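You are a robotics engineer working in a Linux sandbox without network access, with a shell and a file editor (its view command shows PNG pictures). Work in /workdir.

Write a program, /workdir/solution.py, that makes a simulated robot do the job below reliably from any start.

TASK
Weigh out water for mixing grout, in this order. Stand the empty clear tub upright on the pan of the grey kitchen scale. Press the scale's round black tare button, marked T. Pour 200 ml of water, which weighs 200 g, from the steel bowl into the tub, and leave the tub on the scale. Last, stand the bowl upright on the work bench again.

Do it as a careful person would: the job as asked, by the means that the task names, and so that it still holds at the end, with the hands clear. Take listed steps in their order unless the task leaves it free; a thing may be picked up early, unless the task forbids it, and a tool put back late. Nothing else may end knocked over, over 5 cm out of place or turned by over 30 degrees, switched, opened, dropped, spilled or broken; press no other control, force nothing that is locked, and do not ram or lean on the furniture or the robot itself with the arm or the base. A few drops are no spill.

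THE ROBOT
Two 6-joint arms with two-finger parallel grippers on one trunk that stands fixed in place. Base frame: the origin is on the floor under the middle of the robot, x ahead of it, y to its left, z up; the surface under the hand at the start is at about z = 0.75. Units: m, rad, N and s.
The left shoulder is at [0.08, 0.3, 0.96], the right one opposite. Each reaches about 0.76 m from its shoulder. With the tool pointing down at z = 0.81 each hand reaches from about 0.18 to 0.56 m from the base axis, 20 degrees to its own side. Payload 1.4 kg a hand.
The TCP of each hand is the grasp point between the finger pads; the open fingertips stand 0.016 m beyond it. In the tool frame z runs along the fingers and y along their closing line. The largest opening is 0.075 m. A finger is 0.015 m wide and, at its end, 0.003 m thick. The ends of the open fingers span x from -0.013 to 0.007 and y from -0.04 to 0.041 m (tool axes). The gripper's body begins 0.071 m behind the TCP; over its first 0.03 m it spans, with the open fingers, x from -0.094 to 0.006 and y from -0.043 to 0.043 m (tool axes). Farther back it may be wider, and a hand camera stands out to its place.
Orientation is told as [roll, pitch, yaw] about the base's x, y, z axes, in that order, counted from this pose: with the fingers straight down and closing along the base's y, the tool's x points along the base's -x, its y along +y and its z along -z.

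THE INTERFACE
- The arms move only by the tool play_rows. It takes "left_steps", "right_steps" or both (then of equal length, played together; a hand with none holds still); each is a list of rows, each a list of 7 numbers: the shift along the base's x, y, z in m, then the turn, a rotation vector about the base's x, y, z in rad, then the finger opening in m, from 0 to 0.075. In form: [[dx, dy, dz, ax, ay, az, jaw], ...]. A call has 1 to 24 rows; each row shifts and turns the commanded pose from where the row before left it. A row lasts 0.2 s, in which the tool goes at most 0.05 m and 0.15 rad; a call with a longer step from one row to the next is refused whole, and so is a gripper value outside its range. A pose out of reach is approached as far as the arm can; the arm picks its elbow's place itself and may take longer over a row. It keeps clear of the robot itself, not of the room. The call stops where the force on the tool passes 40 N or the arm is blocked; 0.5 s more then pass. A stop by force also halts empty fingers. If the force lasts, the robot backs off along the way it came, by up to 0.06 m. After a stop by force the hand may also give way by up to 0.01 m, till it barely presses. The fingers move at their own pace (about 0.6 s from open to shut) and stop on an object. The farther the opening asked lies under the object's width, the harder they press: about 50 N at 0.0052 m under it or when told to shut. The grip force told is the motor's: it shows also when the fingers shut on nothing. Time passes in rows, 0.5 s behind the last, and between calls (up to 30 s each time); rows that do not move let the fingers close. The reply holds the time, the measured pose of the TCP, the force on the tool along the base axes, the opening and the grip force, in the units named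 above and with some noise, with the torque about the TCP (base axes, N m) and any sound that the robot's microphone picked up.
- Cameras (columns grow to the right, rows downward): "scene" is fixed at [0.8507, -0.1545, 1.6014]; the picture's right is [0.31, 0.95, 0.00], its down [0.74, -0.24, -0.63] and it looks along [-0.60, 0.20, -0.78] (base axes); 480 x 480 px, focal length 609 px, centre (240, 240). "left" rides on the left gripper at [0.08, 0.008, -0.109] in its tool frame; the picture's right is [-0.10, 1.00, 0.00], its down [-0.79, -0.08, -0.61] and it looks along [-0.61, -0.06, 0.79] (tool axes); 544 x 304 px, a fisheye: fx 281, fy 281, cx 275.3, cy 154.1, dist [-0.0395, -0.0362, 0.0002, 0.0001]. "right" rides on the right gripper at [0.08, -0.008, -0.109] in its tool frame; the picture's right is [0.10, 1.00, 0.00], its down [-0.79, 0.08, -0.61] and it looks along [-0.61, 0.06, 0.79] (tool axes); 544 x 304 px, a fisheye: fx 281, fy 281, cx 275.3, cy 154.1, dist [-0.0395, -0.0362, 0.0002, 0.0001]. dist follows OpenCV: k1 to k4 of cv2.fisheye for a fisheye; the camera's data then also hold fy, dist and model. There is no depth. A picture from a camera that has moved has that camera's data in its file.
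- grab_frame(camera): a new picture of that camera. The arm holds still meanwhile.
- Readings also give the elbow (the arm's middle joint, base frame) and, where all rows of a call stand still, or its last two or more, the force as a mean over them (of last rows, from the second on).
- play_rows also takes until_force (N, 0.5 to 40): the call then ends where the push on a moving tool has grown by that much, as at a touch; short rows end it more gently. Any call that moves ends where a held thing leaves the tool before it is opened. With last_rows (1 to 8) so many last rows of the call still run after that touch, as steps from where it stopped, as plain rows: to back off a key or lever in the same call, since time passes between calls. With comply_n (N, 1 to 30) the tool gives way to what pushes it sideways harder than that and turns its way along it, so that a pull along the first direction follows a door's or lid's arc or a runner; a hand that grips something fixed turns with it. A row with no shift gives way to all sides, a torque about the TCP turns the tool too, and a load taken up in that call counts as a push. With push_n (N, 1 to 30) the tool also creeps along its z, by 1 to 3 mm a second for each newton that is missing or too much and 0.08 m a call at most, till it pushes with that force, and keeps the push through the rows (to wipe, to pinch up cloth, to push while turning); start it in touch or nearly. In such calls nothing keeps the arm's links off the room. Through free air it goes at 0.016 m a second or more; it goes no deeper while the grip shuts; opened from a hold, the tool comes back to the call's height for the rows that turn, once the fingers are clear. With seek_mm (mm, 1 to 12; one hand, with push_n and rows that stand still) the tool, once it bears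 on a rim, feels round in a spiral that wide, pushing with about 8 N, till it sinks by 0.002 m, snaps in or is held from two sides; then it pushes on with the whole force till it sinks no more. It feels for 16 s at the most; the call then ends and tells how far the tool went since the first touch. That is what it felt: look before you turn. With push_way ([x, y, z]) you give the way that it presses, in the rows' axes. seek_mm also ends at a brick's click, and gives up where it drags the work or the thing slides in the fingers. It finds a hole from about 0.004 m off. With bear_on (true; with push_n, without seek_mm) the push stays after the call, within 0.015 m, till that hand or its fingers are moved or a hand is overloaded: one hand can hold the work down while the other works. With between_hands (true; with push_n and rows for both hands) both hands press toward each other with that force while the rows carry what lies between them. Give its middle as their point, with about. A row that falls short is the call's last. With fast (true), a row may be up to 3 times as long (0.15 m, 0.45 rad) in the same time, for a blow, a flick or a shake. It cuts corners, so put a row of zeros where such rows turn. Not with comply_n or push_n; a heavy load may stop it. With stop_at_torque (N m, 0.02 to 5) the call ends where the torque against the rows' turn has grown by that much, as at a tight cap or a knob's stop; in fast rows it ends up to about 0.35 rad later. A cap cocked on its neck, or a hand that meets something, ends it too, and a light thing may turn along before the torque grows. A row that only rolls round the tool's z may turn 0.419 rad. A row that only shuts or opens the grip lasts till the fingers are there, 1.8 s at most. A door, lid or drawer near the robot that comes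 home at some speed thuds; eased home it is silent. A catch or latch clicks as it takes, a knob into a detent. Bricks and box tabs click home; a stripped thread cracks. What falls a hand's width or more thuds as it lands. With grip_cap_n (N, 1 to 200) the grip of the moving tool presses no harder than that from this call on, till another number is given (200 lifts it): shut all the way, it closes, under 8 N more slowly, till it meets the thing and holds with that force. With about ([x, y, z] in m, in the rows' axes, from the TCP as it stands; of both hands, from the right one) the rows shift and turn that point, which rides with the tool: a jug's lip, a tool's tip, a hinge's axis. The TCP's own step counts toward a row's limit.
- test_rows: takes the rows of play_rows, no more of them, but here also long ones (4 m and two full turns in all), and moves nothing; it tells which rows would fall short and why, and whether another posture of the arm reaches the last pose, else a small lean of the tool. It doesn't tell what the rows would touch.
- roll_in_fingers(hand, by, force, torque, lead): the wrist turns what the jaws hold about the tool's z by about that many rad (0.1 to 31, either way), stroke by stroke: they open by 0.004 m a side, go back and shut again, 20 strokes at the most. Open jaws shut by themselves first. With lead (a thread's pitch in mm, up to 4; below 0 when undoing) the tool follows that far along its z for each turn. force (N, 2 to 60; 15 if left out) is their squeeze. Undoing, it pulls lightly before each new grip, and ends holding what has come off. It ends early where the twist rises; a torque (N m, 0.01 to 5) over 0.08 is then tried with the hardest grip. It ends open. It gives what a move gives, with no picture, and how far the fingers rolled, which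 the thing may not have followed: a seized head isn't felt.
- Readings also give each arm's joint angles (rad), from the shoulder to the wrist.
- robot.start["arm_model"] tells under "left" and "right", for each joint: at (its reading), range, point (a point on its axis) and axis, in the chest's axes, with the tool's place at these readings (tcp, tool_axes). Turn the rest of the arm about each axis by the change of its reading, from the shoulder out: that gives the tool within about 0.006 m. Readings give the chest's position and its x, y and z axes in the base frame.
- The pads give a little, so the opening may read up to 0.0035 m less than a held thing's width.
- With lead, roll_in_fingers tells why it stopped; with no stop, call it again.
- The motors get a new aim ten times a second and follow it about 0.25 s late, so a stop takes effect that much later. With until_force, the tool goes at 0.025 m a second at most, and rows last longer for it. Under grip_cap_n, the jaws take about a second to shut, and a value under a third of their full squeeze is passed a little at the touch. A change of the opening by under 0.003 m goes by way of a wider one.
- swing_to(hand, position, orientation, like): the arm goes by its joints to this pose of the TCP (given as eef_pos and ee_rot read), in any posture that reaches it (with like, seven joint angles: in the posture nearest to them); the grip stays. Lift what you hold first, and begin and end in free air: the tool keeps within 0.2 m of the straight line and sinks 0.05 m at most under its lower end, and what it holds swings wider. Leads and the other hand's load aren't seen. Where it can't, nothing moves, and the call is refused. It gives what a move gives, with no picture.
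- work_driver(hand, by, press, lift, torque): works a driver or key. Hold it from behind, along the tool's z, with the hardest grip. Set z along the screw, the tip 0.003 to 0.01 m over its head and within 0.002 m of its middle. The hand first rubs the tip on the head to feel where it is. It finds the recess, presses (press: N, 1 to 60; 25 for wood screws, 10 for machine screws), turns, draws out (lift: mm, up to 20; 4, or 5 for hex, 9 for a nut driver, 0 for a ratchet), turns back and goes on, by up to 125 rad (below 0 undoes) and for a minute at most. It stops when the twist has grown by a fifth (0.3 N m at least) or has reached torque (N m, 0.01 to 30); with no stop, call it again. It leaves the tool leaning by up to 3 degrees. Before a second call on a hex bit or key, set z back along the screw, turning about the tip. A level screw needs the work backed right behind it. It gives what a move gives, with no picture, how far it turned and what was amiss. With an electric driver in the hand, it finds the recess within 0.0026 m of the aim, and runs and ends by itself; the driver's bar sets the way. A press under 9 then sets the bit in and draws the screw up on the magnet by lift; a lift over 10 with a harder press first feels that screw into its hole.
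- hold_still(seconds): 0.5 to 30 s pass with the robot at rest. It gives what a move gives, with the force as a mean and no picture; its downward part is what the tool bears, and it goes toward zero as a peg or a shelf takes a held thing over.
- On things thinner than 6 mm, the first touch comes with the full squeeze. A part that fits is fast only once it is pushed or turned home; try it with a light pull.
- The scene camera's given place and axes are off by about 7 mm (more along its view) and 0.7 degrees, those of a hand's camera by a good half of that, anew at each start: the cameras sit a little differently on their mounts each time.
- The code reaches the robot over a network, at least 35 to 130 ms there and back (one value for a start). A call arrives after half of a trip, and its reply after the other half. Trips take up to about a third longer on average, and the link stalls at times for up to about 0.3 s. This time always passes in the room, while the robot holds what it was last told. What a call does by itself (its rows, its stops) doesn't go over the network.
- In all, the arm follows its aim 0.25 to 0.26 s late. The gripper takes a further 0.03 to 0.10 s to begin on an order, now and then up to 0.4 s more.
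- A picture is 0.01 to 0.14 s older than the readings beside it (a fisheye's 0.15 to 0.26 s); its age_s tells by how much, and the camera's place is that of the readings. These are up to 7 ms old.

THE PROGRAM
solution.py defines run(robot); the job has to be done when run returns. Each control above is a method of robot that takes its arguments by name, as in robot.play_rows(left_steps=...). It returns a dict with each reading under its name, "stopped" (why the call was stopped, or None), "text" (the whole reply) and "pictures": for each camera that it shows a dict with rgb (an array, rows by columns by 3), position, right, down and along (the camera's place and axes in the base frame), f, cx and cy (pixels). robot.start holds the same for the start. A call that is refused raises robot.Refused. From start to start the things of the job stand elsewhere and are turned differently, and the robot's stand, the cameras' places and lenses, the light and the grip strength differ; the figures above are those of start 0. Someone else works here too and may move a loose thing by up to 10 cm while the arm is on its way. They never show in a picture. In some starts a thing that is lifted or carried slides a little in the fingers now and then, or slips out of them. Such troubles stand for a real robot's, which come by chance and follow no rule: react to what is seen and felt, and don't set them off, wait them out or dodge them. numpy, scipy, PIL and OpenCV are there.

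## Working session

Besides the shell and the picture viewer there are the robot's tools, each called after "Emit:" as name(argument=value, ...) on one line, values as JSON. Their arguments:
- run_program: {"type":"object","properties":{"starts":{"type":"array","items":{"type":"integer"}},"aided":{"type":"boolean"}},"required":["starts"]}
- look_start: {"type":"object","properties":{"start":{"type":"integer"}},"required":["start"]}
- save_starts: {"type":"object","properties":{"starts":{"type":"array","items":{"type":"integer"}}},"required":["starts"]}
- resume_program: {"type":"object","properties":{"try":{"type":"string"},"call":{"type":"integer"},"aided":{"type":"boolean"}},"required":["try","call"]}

Start 0 reads:
t: 0.0
left_eef_pos: [0.3984, 0.3005, 0.8848]
left_ee_rot: [-0.007, -0.005, -0.002]
left_contact_force: [0.1, -0.5, 1.0]
left_moment: [-0.01, -0.03, 0.01]
left_finger_gap: 0.075
left_gripper_force: 0.0
left_joint angles: [-0.003, 0.468, 0.0, 1.627, 1.042, 1.564, -0.005]
left_elbow: [0.2009, 0.3008, 1.1958]
right_eef_pos: [0.3985, -0.3001, 0.8861]
right_ee_rot: [-0.007, -0.007, 0.009]
right_contact_force: [1.0, 0.0, -0.6]
right_moment: [-0.01, 0.03, 0.02]
right_finger_gap: 0.0752
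right_gripper_force: 0.0
right_joint angles: [0.003, 0.464, 0.0, 1.625, 1.045, 1.578, -0.005]
right_elbow: [0.1973, -0.2963, 1.1981]
chest position: [0.0, 0.0, 0.9601]
chest axes: [[1.0, 0.0, 0.0], [0.0, 1.0, 0.0], [0.0, 0.0, 1.0]]
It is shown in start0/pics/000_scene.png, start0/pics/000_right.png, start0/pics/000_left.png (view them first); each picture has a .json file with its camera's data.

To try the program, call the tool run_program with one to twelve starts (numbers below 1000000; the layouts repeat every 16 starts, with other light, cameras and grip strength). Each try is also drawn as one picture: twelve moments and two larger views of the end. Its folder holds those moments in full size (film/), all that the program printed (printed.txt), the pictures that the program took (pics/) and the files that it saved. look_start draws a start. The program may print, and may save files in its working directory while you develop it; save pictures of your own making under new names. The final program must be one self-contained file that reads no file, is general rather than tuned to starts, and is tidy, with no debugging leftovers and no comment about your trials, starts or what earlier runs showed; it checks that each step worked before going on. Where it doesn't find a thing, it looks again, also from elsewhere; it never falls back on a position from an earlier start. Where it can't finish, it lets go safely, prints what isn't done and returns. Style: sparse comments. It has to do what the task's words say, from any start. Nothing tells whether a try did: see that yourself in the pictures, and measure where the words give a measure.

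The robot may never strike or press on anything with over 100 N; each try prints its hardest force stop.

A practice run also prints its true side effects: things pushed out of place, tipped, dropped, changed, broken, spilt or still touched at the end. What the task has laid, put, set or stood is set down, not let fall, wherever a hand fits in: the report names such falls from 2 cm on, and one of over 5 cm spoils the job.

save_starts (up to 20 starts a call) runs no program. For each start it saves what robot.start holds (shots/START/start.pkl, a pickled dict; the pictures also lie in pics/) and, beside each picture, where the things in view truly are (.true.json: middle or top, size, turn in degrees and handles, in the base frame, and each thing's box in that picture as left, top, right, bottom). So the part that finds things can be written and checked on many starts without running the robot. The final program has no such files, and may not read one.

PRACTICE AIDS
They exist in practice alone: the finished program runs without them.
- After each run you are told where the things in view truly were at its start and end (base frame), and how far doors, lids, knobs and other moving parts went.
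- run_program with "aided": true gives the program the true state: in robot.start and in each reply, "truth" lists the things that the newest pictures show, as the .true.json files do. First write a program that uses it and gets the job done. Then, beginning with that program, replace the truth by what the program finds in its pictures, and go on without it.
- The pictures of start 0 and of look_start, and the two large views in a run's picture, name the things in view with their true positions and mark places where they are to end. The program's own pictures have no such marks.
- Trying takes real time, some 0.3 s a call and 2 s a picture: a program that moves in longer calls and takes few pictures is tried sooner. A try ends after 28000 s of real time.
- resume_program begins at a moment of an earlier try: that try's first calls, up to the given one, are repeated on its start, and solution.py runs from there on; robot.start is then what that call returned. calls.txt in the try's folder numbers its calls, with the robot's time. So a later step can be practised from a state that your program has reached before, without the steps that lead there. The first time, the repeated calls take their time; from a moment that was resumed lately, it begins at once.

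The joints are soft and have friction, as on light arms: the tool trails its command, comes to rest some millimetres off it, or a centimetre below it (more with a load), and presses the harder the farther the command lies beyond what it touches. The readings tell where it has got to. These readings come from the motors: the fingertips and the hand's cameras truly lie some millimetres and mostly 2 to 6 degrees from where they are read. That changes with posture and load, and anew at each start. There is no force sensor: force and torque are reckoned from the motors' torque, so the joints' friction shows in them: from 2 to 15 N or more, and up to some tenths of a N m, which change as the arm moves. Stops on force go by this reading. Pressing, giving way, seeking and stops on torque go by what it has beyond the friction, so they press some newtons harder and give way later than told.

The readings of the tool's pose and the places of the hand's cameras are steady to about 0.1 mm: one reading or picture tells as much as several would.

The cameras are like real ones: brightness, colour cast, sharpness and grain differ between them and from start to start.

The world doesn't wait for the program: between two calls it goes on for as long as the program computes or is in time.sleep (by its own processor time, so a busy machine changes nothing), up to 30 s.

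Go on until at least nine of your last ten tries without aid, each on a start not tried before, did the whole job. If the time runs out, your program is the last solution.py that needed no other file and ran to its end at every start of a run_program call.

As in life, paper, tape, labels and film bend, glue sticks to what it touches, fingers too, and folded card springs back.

```bash
cd /workdir; ls -laR . | head -50; cat start0/pics/*.json; nproc; free -g; python3 -c "import cv2, scipy, numpy; print(cv2.__version__, scipy.__version__, numpy.__version__)"
```

```text
.:
total 16
drwxr-xr-x  4 agent agent 4096 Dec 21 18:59 .
drwxr-xr-x 22 root  root  4096 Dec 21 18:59 ..
drwxr-xr-x  2 agent agent 4096 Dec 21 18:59 pics
drwxr-xr-x  3 agent agent 4096 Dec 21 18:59 start0

./pics:
total 8
drwxr-xr-x 2 agent agent 4096 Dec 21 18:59 .
drwxr-xr-x 4 agent agent 4096 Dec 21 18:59 ..

./start0:
total 12
drwxr-xr-x 3 agent agent 4096 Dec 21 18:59 .
drwxr-xr-x 4 agent agent 4096 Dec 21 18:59 ..
drwxr-xr-x 2 agent agent 4096 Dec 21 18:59 pics

./start0/pics:
total 788
drwxr-xr-x 2 agent agent   4096 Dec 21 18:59 .
drwxr-xr-x 3 agent agent   4096 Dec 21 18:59 ..
-rw-r--r-- 1 agent agent    276 Jan  1  1970 000_left.json
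-rw-r--r-- 1 agent agent 229767 Jan  1  1970 000_left.png
-rw-r--r-- 1 agent agent    277 Jan  1  1970 000_right.json
-rw-r--r-- 1 agent agent 236415 Jan  1  1970 000_right.png
-rw-r--r-- 1 agent agent    197 Jan  1  1970 000_scene.json
-rw-r--r-- 1 agent agent 311960 Jan  1  1970 000_scene.png
{"position": [0.3172, 0.3086, 0.9929], "right": [0.0995, 0.9951, -0.0057], "down": [0.7838, -0.0749, 0.6165], "along": [0.613, -0.0659, -0.7874], "f": 281.0, "cx": 275.3, "cy": 154.1, "fy": 281.0, "dist": [-0.0395, -0.0362, 0.0002, 0.0001], "model": "fisheye", "age_s": 0.214}{"position": [0.3173, -0.3077, 0.9936], "right": [-0.1061, 0.9943, -0.0072], "down": [0.7825, 0.0879, 0.6165], "along": [0.6136, 0.0599, -0.7873], "f": 281.0, "cx": 275.3, "cy": 154.1, "fy": 281.0, "dist": [-0.0395, -0.0362, 0.0002, 0.0001], "model": "fisheye", "age_s": 0.157}{"position": [0.8507, -0.1545, 1.6014], "right": [0.3129, 0.9498, 0.0], "down": [0.7383, -0.2432, -0.6291], "along": [-0.5975, 0.1968, -0.7773], "f": 609.3, "cx": 240.0, "cy": 240.0, "age_s": 0.05}2
               total        used        free      shared  buff/cache   available
Mem:               3           0           3           0           0           3
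Swap:              0           0           0
4.12.0 1.16.1 2.3.5
```

View /workdir/start0/pics/000_scene.png

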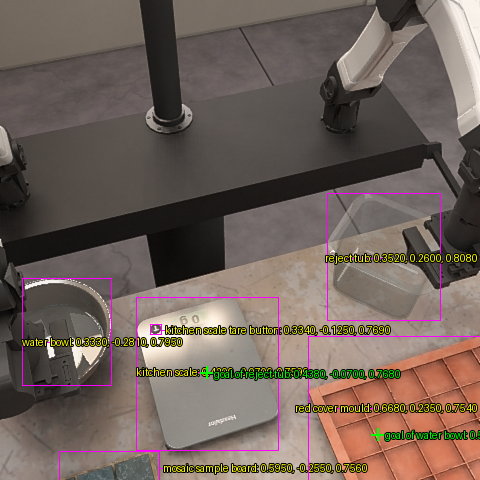

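View /workdir/start0/pics/000_right.png

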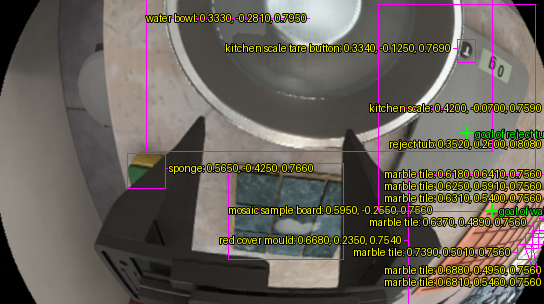

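View /workdir/start0/pics/000_left.png

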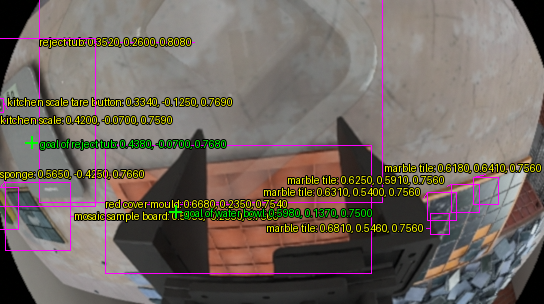

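Emit:
save_starts(starts=[0,1,2,3,4,5,6,7,8,9,10,11,12,13,14,15])

```text
shots/0: start.pkl, pics/000_scene.true.json, pics/000_right.true.json, pics/000_left.true.json
shots/1: start.pkl, pics/000_scene.true.json, pics/000_right.true.json, pics/000_left.true.json
shots/2: start.pkl, pics/000_scene.true.json, pics/000_right.true.json, pics/000_left.true.json
shots/3: start.pkl, pics/000_scene.true.json, pics/000_right.true.json, pics/000_left.true.json
shots/4: start.pkl, pics/000_scene.true.json, pics/000_right.true.json, pics/000_left.true.json
shots/5: start.pkl, pics/000_scene.true.json, pics/000_right.true.json, pics/000_left.true.json
shots/6: start.pkl, pics/000_scene.true.json, pics/000_right.true.json, pics/000_left.true.json
shots/7: start.pkl, pics/000_scene.true.json, pics/000_right.true.json, pics/000_left.true.json
shots/8: start.pkl, pics/000_scene.true.json, pics/000_right.true.json, pics/000_left.true.json
shots/9: start.pkl, pics/000_scene.true.json, pics/000_right.true.json, pics/000_left.true.json
shots/10: start.pkl, pics/000_scene.true.json, pics/000_right.true.json, pics/000_left.true.json
shots/11: start.pkl, pics/000_scene.true.json, pics/000_right.true.json, pics/000_left.true.json
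shots/12: start.pkl, pics/000_scene.true.json, pics/000_right.true.json, pics/000_left.true.json
shots/13: start.pkl, pics/000_scene.true.json, pics/000_right.true.json, pics/000_left.true.json
shots/14: start.pkl, pics/000_scene.true.json, pics/000_right.true.json, pics/000_left.true.json
shots/15: start.pkl, pics/000_scene.true.json, pics/000_right.true.json, pics/000_left.true.json
```

```bash
cd /workdir; ls -R shots/0; cat shots/0/pics/000_scene.true.json; echo; python3 -c "
import pickle
d=pickle.load(open('shots/0/start.pkl','rb'))
for k,v in d.items():
    if k=='pictures':
        for c,p in v.items(): print(c,{a:(b.shape if a=='rgb' else b) for a,b in p.items()})
    else: print(k,':',v)
"
```

```text
shots/0:
pics
start.pkl

shots/0/pics:
000_left.json
000_left.png
000_left.true.json
000_right.json
000_right.png
000_right.true.json
000_scene.json
000_scene.png
000_scene.true.json
{"time_s": 0.0, "things": [{"name": "reject tub", "centre": [0.352, 0.26, 0.808], "size": [0.176, 0.162, 0.116], "yaw": 41.0, "tilt": 0, "foot_top_z": [0.75, 0.866], "box": [327, 193, 440, 320]}, {"name": "kitchen scale pan", "top": [0.438, -0.07, 0.768], "size": [0.146, 0.14], "yaw": -90.0}, {"name": "kitchen scale tare button", "centre": [0.334, -0.125, 0.769], "handles": [[0.334, -0.125, 0.771]], "moves": "slides", "axis": [0.0, 0.0, -1.0], "now": -0.0, "shut_open": [0.0, 0.002], "box": [150, 324, 161, 334]}, {"name": "water bowl", "centre": [0.333, -0.281, 0.795], "size": [0.19, 0.187, 0.09], "yaw": 82.0, "tilt": 0, "foot_top_z": [0.75, 0.84], "box": [22, 278, 111, 385]}, {"name": "work bench", "top": [0.598, 0.137, 0.75], "size": [1.23, 0.705], "yaw": -90.0}, {"name": "mosaic sample board", "centre": [0.595, -0.255, 0.756], "size": [0.16, 0.16, 0.012], "yaw": -90.0, "tilt": 0,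 "foot_top_z": [0.75, 0.762], "box": [59, 451, 159, 480]}, {"name": "sponge", "centre": [0.565, -0.425, 0.766], "corners": [[0.61, -0.455, 0.779], [0.61, -0.395, 0.753], [0.52, -0.395, 0.753], [0.52, -0.455, 0.753]], "top_z": 0.782}, {"name": "kitchen scale", "centre": [0.42, -0.07, 0.759], "size": [0.17, 0.22, 0.018], "yaw": -90.0, "tilt": 0, "foot_top_z": [0.75, 0.768], "box": [136, 297, 278, 450]}, {"name": "red cover mould", "centre": [0.668, 0.235, 0.754], "size": [0.336, 0.336, 0.008], "yaw": -90.0, "tilt": 0, "foot_top_z": [0.75, 0.758], "box": [308, 336, 480, 480]}, {"name": "marble tile", "centre": [0.637, 0.489, 0.756], "size": [0.048, 0.048, 0.006], "yaw": 97.0, "tilt": 0, "foot_top_z": [0.753, 0.759]}, {"name": "marble tile", "centre": [0.631, 0.54, 0.756], "size": [0.048, 0.048, 0.006], "yaw": 7.0, "tilt": 0, "foot_top_z": [0.753, 0.759]}, {"name": "marble tile", "centre": [0.688, 0.495, 0.756], "size": [0.048, 0.048, 0.006], "yaw": 97.0, "tilt": 0, "foot_top_z": [0.753, 0.759]}, {"name": "marble tile", "centre": [0.625, 0.591, 0.756], "size": [0.048, 0.048, 0.006], "yaw": -83.0, "tilt": 0, "foot_top_z": [0.753, 0.759]}, {"name": "marble tile", "centre": [0.681, 0.546, 0.756], "size": [0.048, 0.048, 0.006], "yaw": 97.0, "tilt": 0, "foot_top_z": [0.753, 0.759]}, {"name": "marble tile", "centre": [0.739, 0.501, 0.756], "size": [0.048, 0.048, 0.006], "yaw": 7.0, "tilt": 0, "foot_top_z": [0.753, 0.759]}, {"name": "marble tile", "centre": [0.618, 0.641, 0.756], "size": [0.048, 0.048, 0.006], "yaw": 7.0, "tilt": 0, "foot_top_z": [0.753, 0.759]}]}
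stopped : None
text : t: 0.0
left_eef_pos: [0.3984, 0.3005, 0.8848]
left_ee_rot: [-0.007, -0.005, -0.002]
left_contact_force: [0.1, -0.5, 1.0]
left_moment: [-0.01, -0.03, 0.01]
left_finger_gap: 0.075
left_gripper_force: 0.0
left_joint angles: [-0.003, 0.468, 0.0, 1.627, 1.042, 1.564, -0.005]
left_elbow: [0.2009, 0.3008, 1.1958]
right_eef_pos: [0.3985, -0.3001, 0.8861]
right_ee_rot: [-0.007, -0.007, 0.009]
right_contact_force: [1.0, 0.0, -0.6]
right_moment: [-0.01, 0.03, 0.02]
right_finger_gap: 0.0752
right_gripper_force: 0.0
right_joint angles: [0.003, 0.464, 0.0, 1.625, 1.045, 1.578, -0.005]
right_elbow: [0.1973, -0.2963, 1.1981]
chest position: [0.0, 0.0, 0.9601]
chest axes: [[1.0, 0.0, 0.0], [0.0, 1.0, 0.0], [0.0, 0.0, 1.0]]
t : 0.0
left_eef_pos : [0.3984, 0.3005, 0.8848]
left_ee_rot : [-0.007, -0.005, -0.002]
left_contact_force : [0.1, -0.5, 1.0]
left_moment : [-0.01, -0.03, 0.01]
left_finger_gap : 0.075
left_gripper_force : 0.0
left_joint angles : [-0.003, 0.468, 0.0, 1.627, 1.042, 1.564, -0.005]
left_elbow : [0.2009, 0.3008, 1.1958]
right_eef_pos : [0.3985, -0.3001, 0.8861]
right_ee_rot : [-0.007, -0.007, 0.009]
right_contact_force : [1.0, 0.0, -0.6]
right_moment : [-0.01, 0.03, 0.02]
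right_finger_gap : 0.0752
right_gripper_force : 0.0
right_joint angles : [0.003, 0.464, 0.0, 1.625, 1.045, 1.578, -0.005]
right_elbow : [0.1973, -0.2963, 1.1981]
chest position : [0.0, 0.0, 0.9601]
chest axes : [[1.0, 0.0, 0.0], [0.0, 1.0, 0.0], [0.0, 0.0, 1.0]]
scene {'position': array([ 0.8507, -0.1545,  1.6014]), 'right': array([0.3129, 0.9498, 0.    ]), 'down': array([ 0.7383, -0.2432, -0.6291]), 'along': array([-0.5975,  0.1968, -0.7773]), 'f': 609.3, 'cx': 240.0, 'cy': 240.0, 'age_s': 0.05, 'rgb': (480, 480, 3)}
right {'position': array([ 0.3173, -0.3077,  0.9936]), 'right': array([-0.1061,  0.9943, -0.0072]), 'down': array([0.7825, 0.0879, 0.6165]), 'along': array([ 0.6136,  0.0599, -0.7873]), 'f': 281.0, 'cx': 275.3, 'cy': 154.1, 'fy': 281.0, 'dist': array([-0.0395, -0.0362,  0.0002,  0.0001]), 'model': 'fisheye', 'age_s': 0.157, 'rgb': (304, 544, 3)}
left {'position': array([0.3172, 0.3086, 0.9929]), 'right': array([ 0.0995,  0.9951, -0.0057]), 'down': array([ 0.7838, -0.0749,  0.6165]), 'along': array([ 0.613 , -0.0659, -0.7874]), 'f': 281.0, 'cx': 275.3, 'cy': 154.1, 'fy': 281.0, 'dist': array([-0.0395, -0.0362,  0.0002,  0.0001]), 'model': 'fisheye', 'age_s': 0.214, 'rgb': (304, 544, 3)}
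arm_model : {'left': {'at': [-0.00367, 0.46705, 0.0, 1.627, 1.04179, 1.56434, -0.00524], 'range': [[-2.58309, 3.01942], [-1.53589, 2.05949], [0.0, 0.0], [0.03491, 3.05433], [-1.53589, 1.53589], [0.03491, 3.10669], [-2.05949, 2.05949]], 'point': [[0.06, 0.3, -0.0409], [0.08, 0.3, 0.0], [0.08, 0.3, 0.0], [0.1989, 0.3005, 0.2357], [0.4411, 0.3014, 0.1653], [0.481, 0.3015, 0.0915], [0.4417, 0.3012, 0.056]], 'axis': [[0.0, 0.0, -1.0], [-0.0037, 1.0, 0.0], [0.0, 0.0, 0.0], [-0.0037, 1.0, 0.0], [-0.0037, 1.0, 0.0], [1.0, 0.0037, 0.0057], [-0.0057, 0.0065, 1.0]], 'slides': [False, False, False, False, False, False, False], 'tcp': [0.3984, 0.3004, -0.0753], 'tool_axes': [[-1.0, 0.0016, -0.0057], [0.0017, 1.0, -0.0065], [0.0057, -0.0065, -1.0]]}, 'right': {'at': [0.00367, 0.46461, 0.0, 1.6249, 1.04528, 1.5776, -0.00541], 'range': [[-2.58309, 3.01942], [-1.53589, 2.05949], [0.0, 0.0], [0.03491, 3.05433], [-1.53589, 1.53589], [0.03491, 3.10669], [-2.05949, 2.05949]], 'point': [[0.06, -0.3, -0.0409], [0.08, -0.2999, 0.0], [0.08, -0.2999, 0.0], [0.1983, -0.2995, 0.236], [0.4408, -0.2986, 0.1667], [0.4808, -0.2985, 0.093], [0.4416, -0.2989, 0.0574]], 'axis': [[0.0, 0.0, 1.0], [-0.0036, 1.0, 0.0], [0.0, 0.0, 0.0], [-0.0036, 1.0, 0.0], [-0.0036, 1.0, 0.0], [-1.0, -0.0036, -0.007], [0.007, -0.0068, -1.0]], 'slides': [False, False, False, False, False, False, False], 'tcp': [0.3985, -0.3001, -0.0739], 'tool_axes': [[-0.9999, -0.009, -0.0069], [-0.009, 0.9999, -0.0068], [0.007, -0.0068, -1.0]]}}
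```

```bash
cd /workdir; cat > summ.py <<'E'
import json,pickle,sys,numpy as np,cv2
ims=[]
for s in range(16):
    t=json.load(open(f'shots/{s}/pics/000_scene.true.json'))['things']
    d=pickle.load(open(f'shots/{s}/start.pkl','rb'))
    print('==',s,d['left_eef_pos'],d['right_eef_pos'],d['chest position'], d['pictures']['scene']['position'], d['pictures']['scene']['f'])
    for x in t:
        if 'tile' in x['name']: continue
        print('  ',x['name'],x.get('centre',x.get('top')),x.get('size'),x.get('yaw'))
    ims.append(d['pictures']['scene']['rgb'])
for k in range(4):
    g=np.vstack([np.hstack(ims[k*4+i*2:k*4+i*2+2]) for i in range(2)])
    cv2.imwrite(f'/workdir/pics/g{k}.png',cv2.resize(g[...,::-1],None,fx=1.4,fy=1.4,interpolation=cv2.INTER_CUBIC))
E
python3 summ.py
```

```text
== 0 [0.3984, 0.3005, 0.8848] [0.3985, -0.3001, 0.8861] [0.0, 0.0, 0.9601] [ 0.8507 -0.1545  1.6014] 609.3
   reject tub [0.352, 0.26, 0.808] [0.176, 0.162, 0.116] 41.0
   kitchen scale pan [0.438, -0.07, 0.768] [0.146, 0.14] -90.0
   kitchen scale tare button [0.334, -0.125, 0.769] None None
   water bowl [0.333, -0.281, 0.795] [0.19, 0.187, 0.09] 82.0
   work bench [0.598, 0.137, 0.75] [1.23, 0.705] -90.0
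   mosaic sample board [0.595, -0.255, 0.756] [0.16, 0.16, 0.012] -90.0
   sponge [0.565, -0.425, 0.766] None None
   kitchen scale [0.42, -0.07, 0.759] [0.17, 0.22, 0.018] -90.0
   red cover mould [0.668, 0.235, 0.754] [0.336, 0.336, 0.008] -90.0
== 1 [0.3971, 0.3017, 0.8855] [0.3974, -0.3031, 0.8845] [-0.0001, -0.0001, 0.9599] [0.8052 0.3034 1.5863] 460.4
   reject tub [0.35, 0.229, 0.808] [0.176, 0.162, 0.116] -119.0
   kitchen scale pan [0.438, -0.02, 0.768] [0.146, 0.14] -90.0
   kitchen scale tare button [0.334, -0.075, 0.769] None None
   water bowl [0.354, -0.302, 0.795] [0.19, 0.187, 0.09] -131.0
   work bench [0.598, 0.187, 0.75] [1.23, 0.705] -90.0
   sponge [0.565, -0.375, 0.766] None None
   mosaic sample board [0.595, -0.205, 0.756] [0.16, 0.16, 0.012] -90.0
   marble chip [0.515, -0.1, 0.752] [0.012, 0.01, 0.005] 120.0
   red cover mould [0.668, 0.285, 0.754] [0.336, 0.336, 0.008] -90.0
   kitchen scale [0.42, -0.02, 0.759] [0.17, 0.22, 0.018] -90.0
   marble chip [0.725, -0.235, 0.752] [0.02, 0.01, 0.005] -20.0
== 2 [0.3975, 0.2998, 0.8847] [0.3966, -0.301, 0.8862] [0.0, 0.0001, 0.96] [ 1.0105 -0.3734  1.3811] 469.0
   reject tub [0.357, 0.291, 0.808] [0.176, 0.162, 0.116] -129.0
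   kitchen scale pan [0.438, -0.02, 0.768] [0.146, 0.14] -90.0
   kitchen scale tare button [0.334, -0.075, 0.769] None None
   water bowl [0.385, -0.295, 0.795] [0.19, 0.187, 0.09] 9.0
   work bench [0.598, 0.187, 0.75] [1.23, 0.705] -90.0
   sponge [0.565, -0.375, 0.766] None None
   mosaic sample board [0.595, -0.205, 0.756] [0.16, 0.16, 0.012] -90.0
   marble chip [0.515, -0.1, 0.752] [0.012, 0.01, 0.005] 120.0
   red cover mould [0.668, 0.285, 0.754] [0.336, 0.336, 0.008] -90.0
   kitchen scale [0.42, -0.02, 0.759] [0.17, 0.22, 0.018] -90.0
== 3 [0.3974, 0.3001, 0.8851] [0.3973, -0.2971, 0.8844] [-0.0, 0.0001, 0.9601] [0.8056 0.1446 1.5806] 516.9
   reject tub [0.337, 0.205, 0.808] [0.176, 0.162, 0.116] 121.0
   kitchen scale pan [0.438, -0.02, 0.768] [0.146, 0.14] -90.0
   kitchen scale tare button [0.334, -0.075, 0.769] None None
   water bowl [0.357, -0.229, 0.795] [0.19, 0.187, 0.09] 171.0
   work bench [0.598, 0.187, 0.75] [1.23, 0.705] -90.0
   sponge [0.565, -0.375, 0.766] None None
   mosaic sample board [0.595, -0.205, 0.756] [0.16, 0.16, 0.012] -90.0
   marble chip [0.515, -0.1, 0.752] [0.012, 0.01, 0.005] 120.0
   red cover mould [0.668, 0.285, 0.754] [0.336, 0.336, 0.008] -90.0
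   kitchen scale [0.42, -0.02, 0.759] [0.17, 0.22, 0.018] -90.0
   marble chip [0.725, -0.235, 0.752] [0.02, 0.01, 0.005] -20.0
== 4 [0.3993, 0.2976, 0.8856] [0.3972, -0.3026, 0.8844] [-0.0, -0.0, 0.9598] [ 0.941  -0.5133  1.462 ] 404.3
   reject tub [0.455, 0.301, 0.808] [0.176, 0.162, 0.116] 71.0
   kitchen scale pan [0.538, -0.02, 0.768] [0.146, 0.14] -90.0
   kitchen scale tare button [0.434, -0.075, 0.769] None None
   water bowl [0.423, -0.332, 0.795] [0.19, 0.187, 0.09] 175.0
   work bench [0.698, 0.187, 0.75] [1.23, 0.705] -90.0
   sponge [0.665, -0.375, 0.766] None None
   kitchen scale [0.52, -0.02, 0.759] [0.17, 0.22, 0.018] -90.0
   mosaic sample board [0.695, -0.205, 0.756] [0.16, 0.16, 0.012] -90.0
   red cover mould [0.768, 0.285, 0.754] [0.336, 0.336, 0.008] -90.0
== 5 [0.3967, 0.2998, 0.8849] [0.3938, -0.3032, 0.8846] [-0.0, 0.0001, 0.96] [ 1.4309 -0.0553  1.6024] 572.2
   reject tub [0.388, 0.177, 0.808] [0.176, 0.162, 0.116] 55.0
   kitchen scale pan [0.488, -0.07, 0.768] [0.146, 0.14] -90.0
   kitchen scale tare button [0.384, -0.125, 0.769] None None
   water bowl [0.441, -0.415, 0.795] [0.19, 0.187, 0.09] -93.0
   work bench [0.648, 0.137, 0.75] [1.23, 0.705] -90.0
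   kitchen scale [0.47, -0.07, 0.759] [0.17, 0.22, 0.018] -90.0
   sponge [0.615, -0.425, 0.766] None None
   mosaic sample board [0.645, -0.255, 0.756] [0.16, 0.16, 0.012] -90.0
   red cover mould [0.718, 0.235, 0.754] [0.336, 0.336, 0.008] -90.0
   marble chip [0.775, -0.285, 0.752] [0.02, 0.01, 0.005] -20.0
== 6 [0.393, 0.2993, 0.8933] [0.397, -0.3005, 0.8842] [0.0, -0.0001, 0.96] [ 1.3312 -0.8181  1.9724] 659.4
   reject tub [0.399, 0.267, 0.808] [0.176, 0.162, 0.116] -134.0
   kitchen scale pan [0.488, -0.07, 0.768] [0.146, 0.14] -90.0
   kitchen scale tare button [0.384, -0.125, 0.769] None None
   water bowl [0.369, -0.323, 0.795] [0.19, 0.187, 0.09] -88.0
   work bench [0.648, 0.137, 0.75] [1.23, 0.705] -90.0
   kitchen scale [0.47, -0.07, 0.759] [0.17, 0.22, 0.018] -90.0
   sponge [0.615, -0.425, 0.766] None None
   mosaic sample board [0.645, -0.255, 0.756] [0.16, 0.16, 0.012] -90.0
   red cover mould [0.718, 0.235, 0.754] [0.336, 0.336, 0.008] -90.0
   marble chip [0.775, -0.285, 0.752] [0.02, 0.01, 0.005] -20.0
== 7 [0.3985, 0.3002, 0.8864] [0.3968, -0.3024, 0.8844] [-0.0001, -0.0001, 0.9599] [ 0.9833 -0.1634  1.5677] 459.1
   reject tub [0.396, 0.247, 0.808] [0.176, 0.162, 0.116] 101.0
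   kitchen scale pan [0.488, -0.07, 0.768] [0.146, 0.14] -90.0
   kitchen scale tare button [0.384, -0.125, 0.769] None None
   water bowl [0.391, -0.335, 0.795] [0.19, 0.187, 0.09] 73.0
   work bench [0.648, 0.137, 0.75] [1.23, 0.705] -90.0
   kitchen scale [0.47, -0.07, 0.759] [0.17, 0.22, 0.018] -90.0
   sponge [0.615, -0.425, 0.766] None None
   mosaic sample board [0.645, -0.255, 0.756] [0.16, 0.16, 0.012] -90.0
   red cover mould [0.718, 0.235, 0.754] [0.336, 0.336, 0.008] -90.0
== 8 [0.3973, 0.2991, 0.886] [0.3959, -0.3, 0.8844] [0.0003, 0.0001, 0.9598] [ 1.0289 -0.1979  1.3764] 423.4
   reject tub [0.309, 0.18, 0.808] [0.176, 0.162, 0.116] 90.0
   kitchen scale pan [0.438, -0.02, 0.768] [0.146, 0.14] -90.0
   kitchen scale tare button [0.334, -0.075, 0.769] None None
   water bowl [0.367, -0.269, 0.795] [0.19, 0.187, 0.09] -28.0
   work bench [0.598, 0.187, 0.75] [1.23, 0.705] -90.0
   sponge [0.565, -0.375, 0.766] None None
   mosaic sample board [0.595, -0.205, 0.756] [0.16, 0.16, 0.012] -90.0
   marble chip [0.515, -0.1, 0.752] [0.012, 0.01, 0.005] 120.0
   red cover mould [0.668, 0.285, 0.754] [0.336, 0.336, 0.008] -90.0
   kitchen scale [0.42, -0.02, 0.759] [0.17, 0.22, 0.018] -90.0
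   marble chip [0.74, -0.055, 0.752] [0.014, 0.01, 0.005] -90.0
== 9 [0.398, 0.2981, 0.8857] [0.3988, -0.2991, 0.8847] [-0.0001, -0.0001, 0.9601] [ 0.7764 -0.4698  1.5899] 452.6
   reject tub [0.332, 0.146, 0.808] [0.176, 0.162, 0.116] 161.0
   kitchen scale pan [0.438, -0.07, 0.768] [0.146, 0.14] -90.0
   kitchen scale tare button [0.334, -0.125, 0.769] None None
   water bowl [0.364, -0.355, 0.795] [0.19, 0.187, 0.09] -26.0
   work bench [0.598, 0.137, 0.75] [1.23, 0.705] -90.0
   mosaic sample board [0.595, -0.255, 0.756] [0.16, 0.16, 0.012] -90.0
   sponge [0.565, -0.425, 0.766] None None
   kitchen scale [0.42, -0.07, 0.759] [0.17, 0.22, 0.018] -90.0
   red cover mould [0.668, 0.235, 0.754] [0.336, 0.336, 0.008] -90.0
   marble chip [0.725, -0.285, 0.752] [0.02, 0.01, 0.005] -20.0
   marble chip [0.74, -0.105, 0.752] [0.014, 0.01, 0.005] -90.0
== 10 [0.394, 0.2997, 0.8895] [0.3978, -0.3021, 0.8845] [0.0, -0.0, 0.96] [ 1.0679 -0.2816  1.3289] 433.5
   reject tub [0.407, 0.198, 0.808] [0.176, 0.162, 0.116] -170.0
   kitchen scale pan [0.488, -0.02, 0.768] [0.146, 0.14] -90.0
   kitchen scale tare button [0.384, -0.075, 0.769] None None
   water bowl [0.405, -0.262, 0.795] [0.19, 0.187, 0.09] -106.0
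   work bench [0.648, 0.187, 0.75] [1.23, 0.705] -90.0
   sponge [0.615, -0.375, 0.766] None None
   mosaic sample board [0.645, -0.205, 0.756] [0.16, 0.16, 0.012] -90.0
   kitchen scale [0.47, -0.02, 0.759] [0.17, 0.22, 0.018] -90.0
   red cover mould [0.718, 0.285, 0.754] [0.336, 0.336, 0.008] -90.0
== 11 [0.396, 0.3031, 0.885] [0.3975, -0.2995, 0.8843] [0.0001, 0.0001, 0.9602] [0.942  0.1373 1.528 ] 479.8
   reject tub [0.363, 0.233, 0.808] [0.176, 0.162, 0.116] 49.0
   kitchen scale pan [0.438, -0.02, 0.768] [0.146, 0.14] -90.0
   kitchen scale tare button [0.334, -0.075, 0.769] None None
   water bowl [0.379, -0.296, 0.795] [0.19, 0.187, 0.09] 173.0
   work bench [0.598, 0.187, 0.75] [1.23, 0.705] -90.0
   sponge [0.565, -0.375, 0.766] None None
   mosaic sample board [0.595, -0.205, 0.756] [0.16, 0.16, 0.012] -90.0
   marble chip [0.515, -0.1, 0.752] [0.012, 0.01, 0.005] 120.0
   red cover mould [0.668, 0.285, 0.754] [0.336, 0.336, 0.008] -90.0
   kitchen scale [0.42, -0.02, 0.759] [0.17, 0.22, 0.018] -90.0
   marble chip [0.725, -0.235, 0.752] [0.02, 0.01, 0.005] -20.0
== 12 [0.3962, 0.2986, 0.8854] [0.3983, -0.2995, 0.8846] [0.0, 0.0001, 0.9601] [ 1.0915 -0.4125  1.8184] 650.1
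   reject tub [0.338, 0.21, 0.808] [0.176, 0.162, 0.116] -86.0
   kitchen scale pan [0.438, -0.07, 0.768] [0.146, 0.14] -90.0
   kitchen scale tare button [0.334, -0.125, 0.769] None None
   water bowl [0.317, -0.377, 0.795] [0.19, 0.187, 0.09] -91.0
   work bench [0.598, 0.137, 0.75] [1.23, 0.705] -90.0
   mosaic sample board [0.595, -0.255, 0.756] [0.16, 0.16, 0.012] -90.0
   sponge [0.565, -0.425, 0.766] None None
   kitchen scale [0.42, -0.07, 0.759] [0.17, 0.22, 0.018] -90.0
   red cover mould [0.668, 0.235, 0.754] [0.336, 0.336, 0.008] -90.0
== 13 [0.3963, 0.2972, 0.8848] [0.3943, -0.3002, 0.8847] [0.0002, -0.0001, 0.9599] [-0.1143 -0.4279  1.5044] 438.9
   reject tub [0.353, 0.166, 0.808] [0.176, 0.162, 0.116] 106.0
   kitchen scale pan [0.438, -0.07, 0.768] [0.146, 0.14] -90.0
   kitchen scale tare button [0.334, -0.125, 0.769] None None
   water bowl [0.336, -0.299, 0.795] [0.19, 0.187, 0.09] -6.0
   work bench [0.598, 0.137, 0.75] [1.23, 0.705] -90.0
   sponge [0.565, -0.425, 0.766] None None
   mosaic sample board [0.595, -0.255, 0.756] [0.16, 0.16, 0.012] -90.0
   kitchen scale [0.42, -0.07, 0.759] [0.17, 0.22, 0.018] -90.0
   red cover mould [0.668, 0.235, 0.754] [0.336, 0.336, 0.008] -90.0
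== 14 [0.3963, 0.3016, 0.8842] [0.397, -0.2992, 0.8841] [0.0001, 0.0, 0.9599] [ 0.8576 -0.625   1.3627] 441.2
   reject tub [0.414, 0.15, 0.808] [0.176, 0.162, 0.116] -125.0
   kitchen scale pan [0.488, -0.07, 0.768] [0.146, 0.14] -90.0
   kitchen scale tare button [0.384, -0.125, 0.769] None None
   water bowl [0.388, -0.332, 0.795] [0.19, 0.187, 0.09] 81.0
   work bench [0.648, 0.137, 0.75] [1.23, 0.705] -90.0
   kitchen scale [0.47, -0.07, 0.759] [0.17, 0.22, 0.018] -90.0
   sponge [0.615, -0.425, 0.766] None None
   mosaic sample board [0.645, -0.255, 0.756] [0.16, 0.16, 0.012] -90.0
   red cover mould [0.718, 0.235, 0.754] [0.336, 0.336, 0.008] -90.0
   marble chip [0.775, -0.285, 0.752] [0.02, 0.01, 0.005] -20.0
== 15 [0.3944, 0.3034, 0.8895] [0.398, -0.2979, 0.8744] [0.0001, -0.0002, 0.9601] [1.0242 0.1749 1.3432] 448.4
   reject tub [0.352, 0.193, 0.808] [0.176, 0.162, 0.116] -86.0
   kitchen scale pan [0.438, -0.02, 0.768] [0.146, 0.14] -90.0
   kitchen scale tare button [0.334, -0.075, 0.769] None None
   water bowl [0.338, -0.282, 0.795] [0.19, 0.187, 0.09] -106.0
   work bench [0.598, 0.187, 0.75] [1.23, 0.705] -90.0
   sponge [0.565, -0.375, 0.766] None None
   mosaic sample board [0.595, -0.205, 0.756] [0.16, 0.16, 0.012] -90.0
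   marble chip [0.515, -0.1, 0.752] [0.012, 0.01, 0.005] 120.0
   kitchen scale [0.42, -0.02, 0.759] [0.17, 0.22, 0.018] -90.0
   red cover mould [0.668, 0.285, 0.754] [0.336, 0.336, 0.008] -90.0
   marble chip [0.725, -0.235, 0.752] [0.02, 0.01, 0.005] -20.0
```

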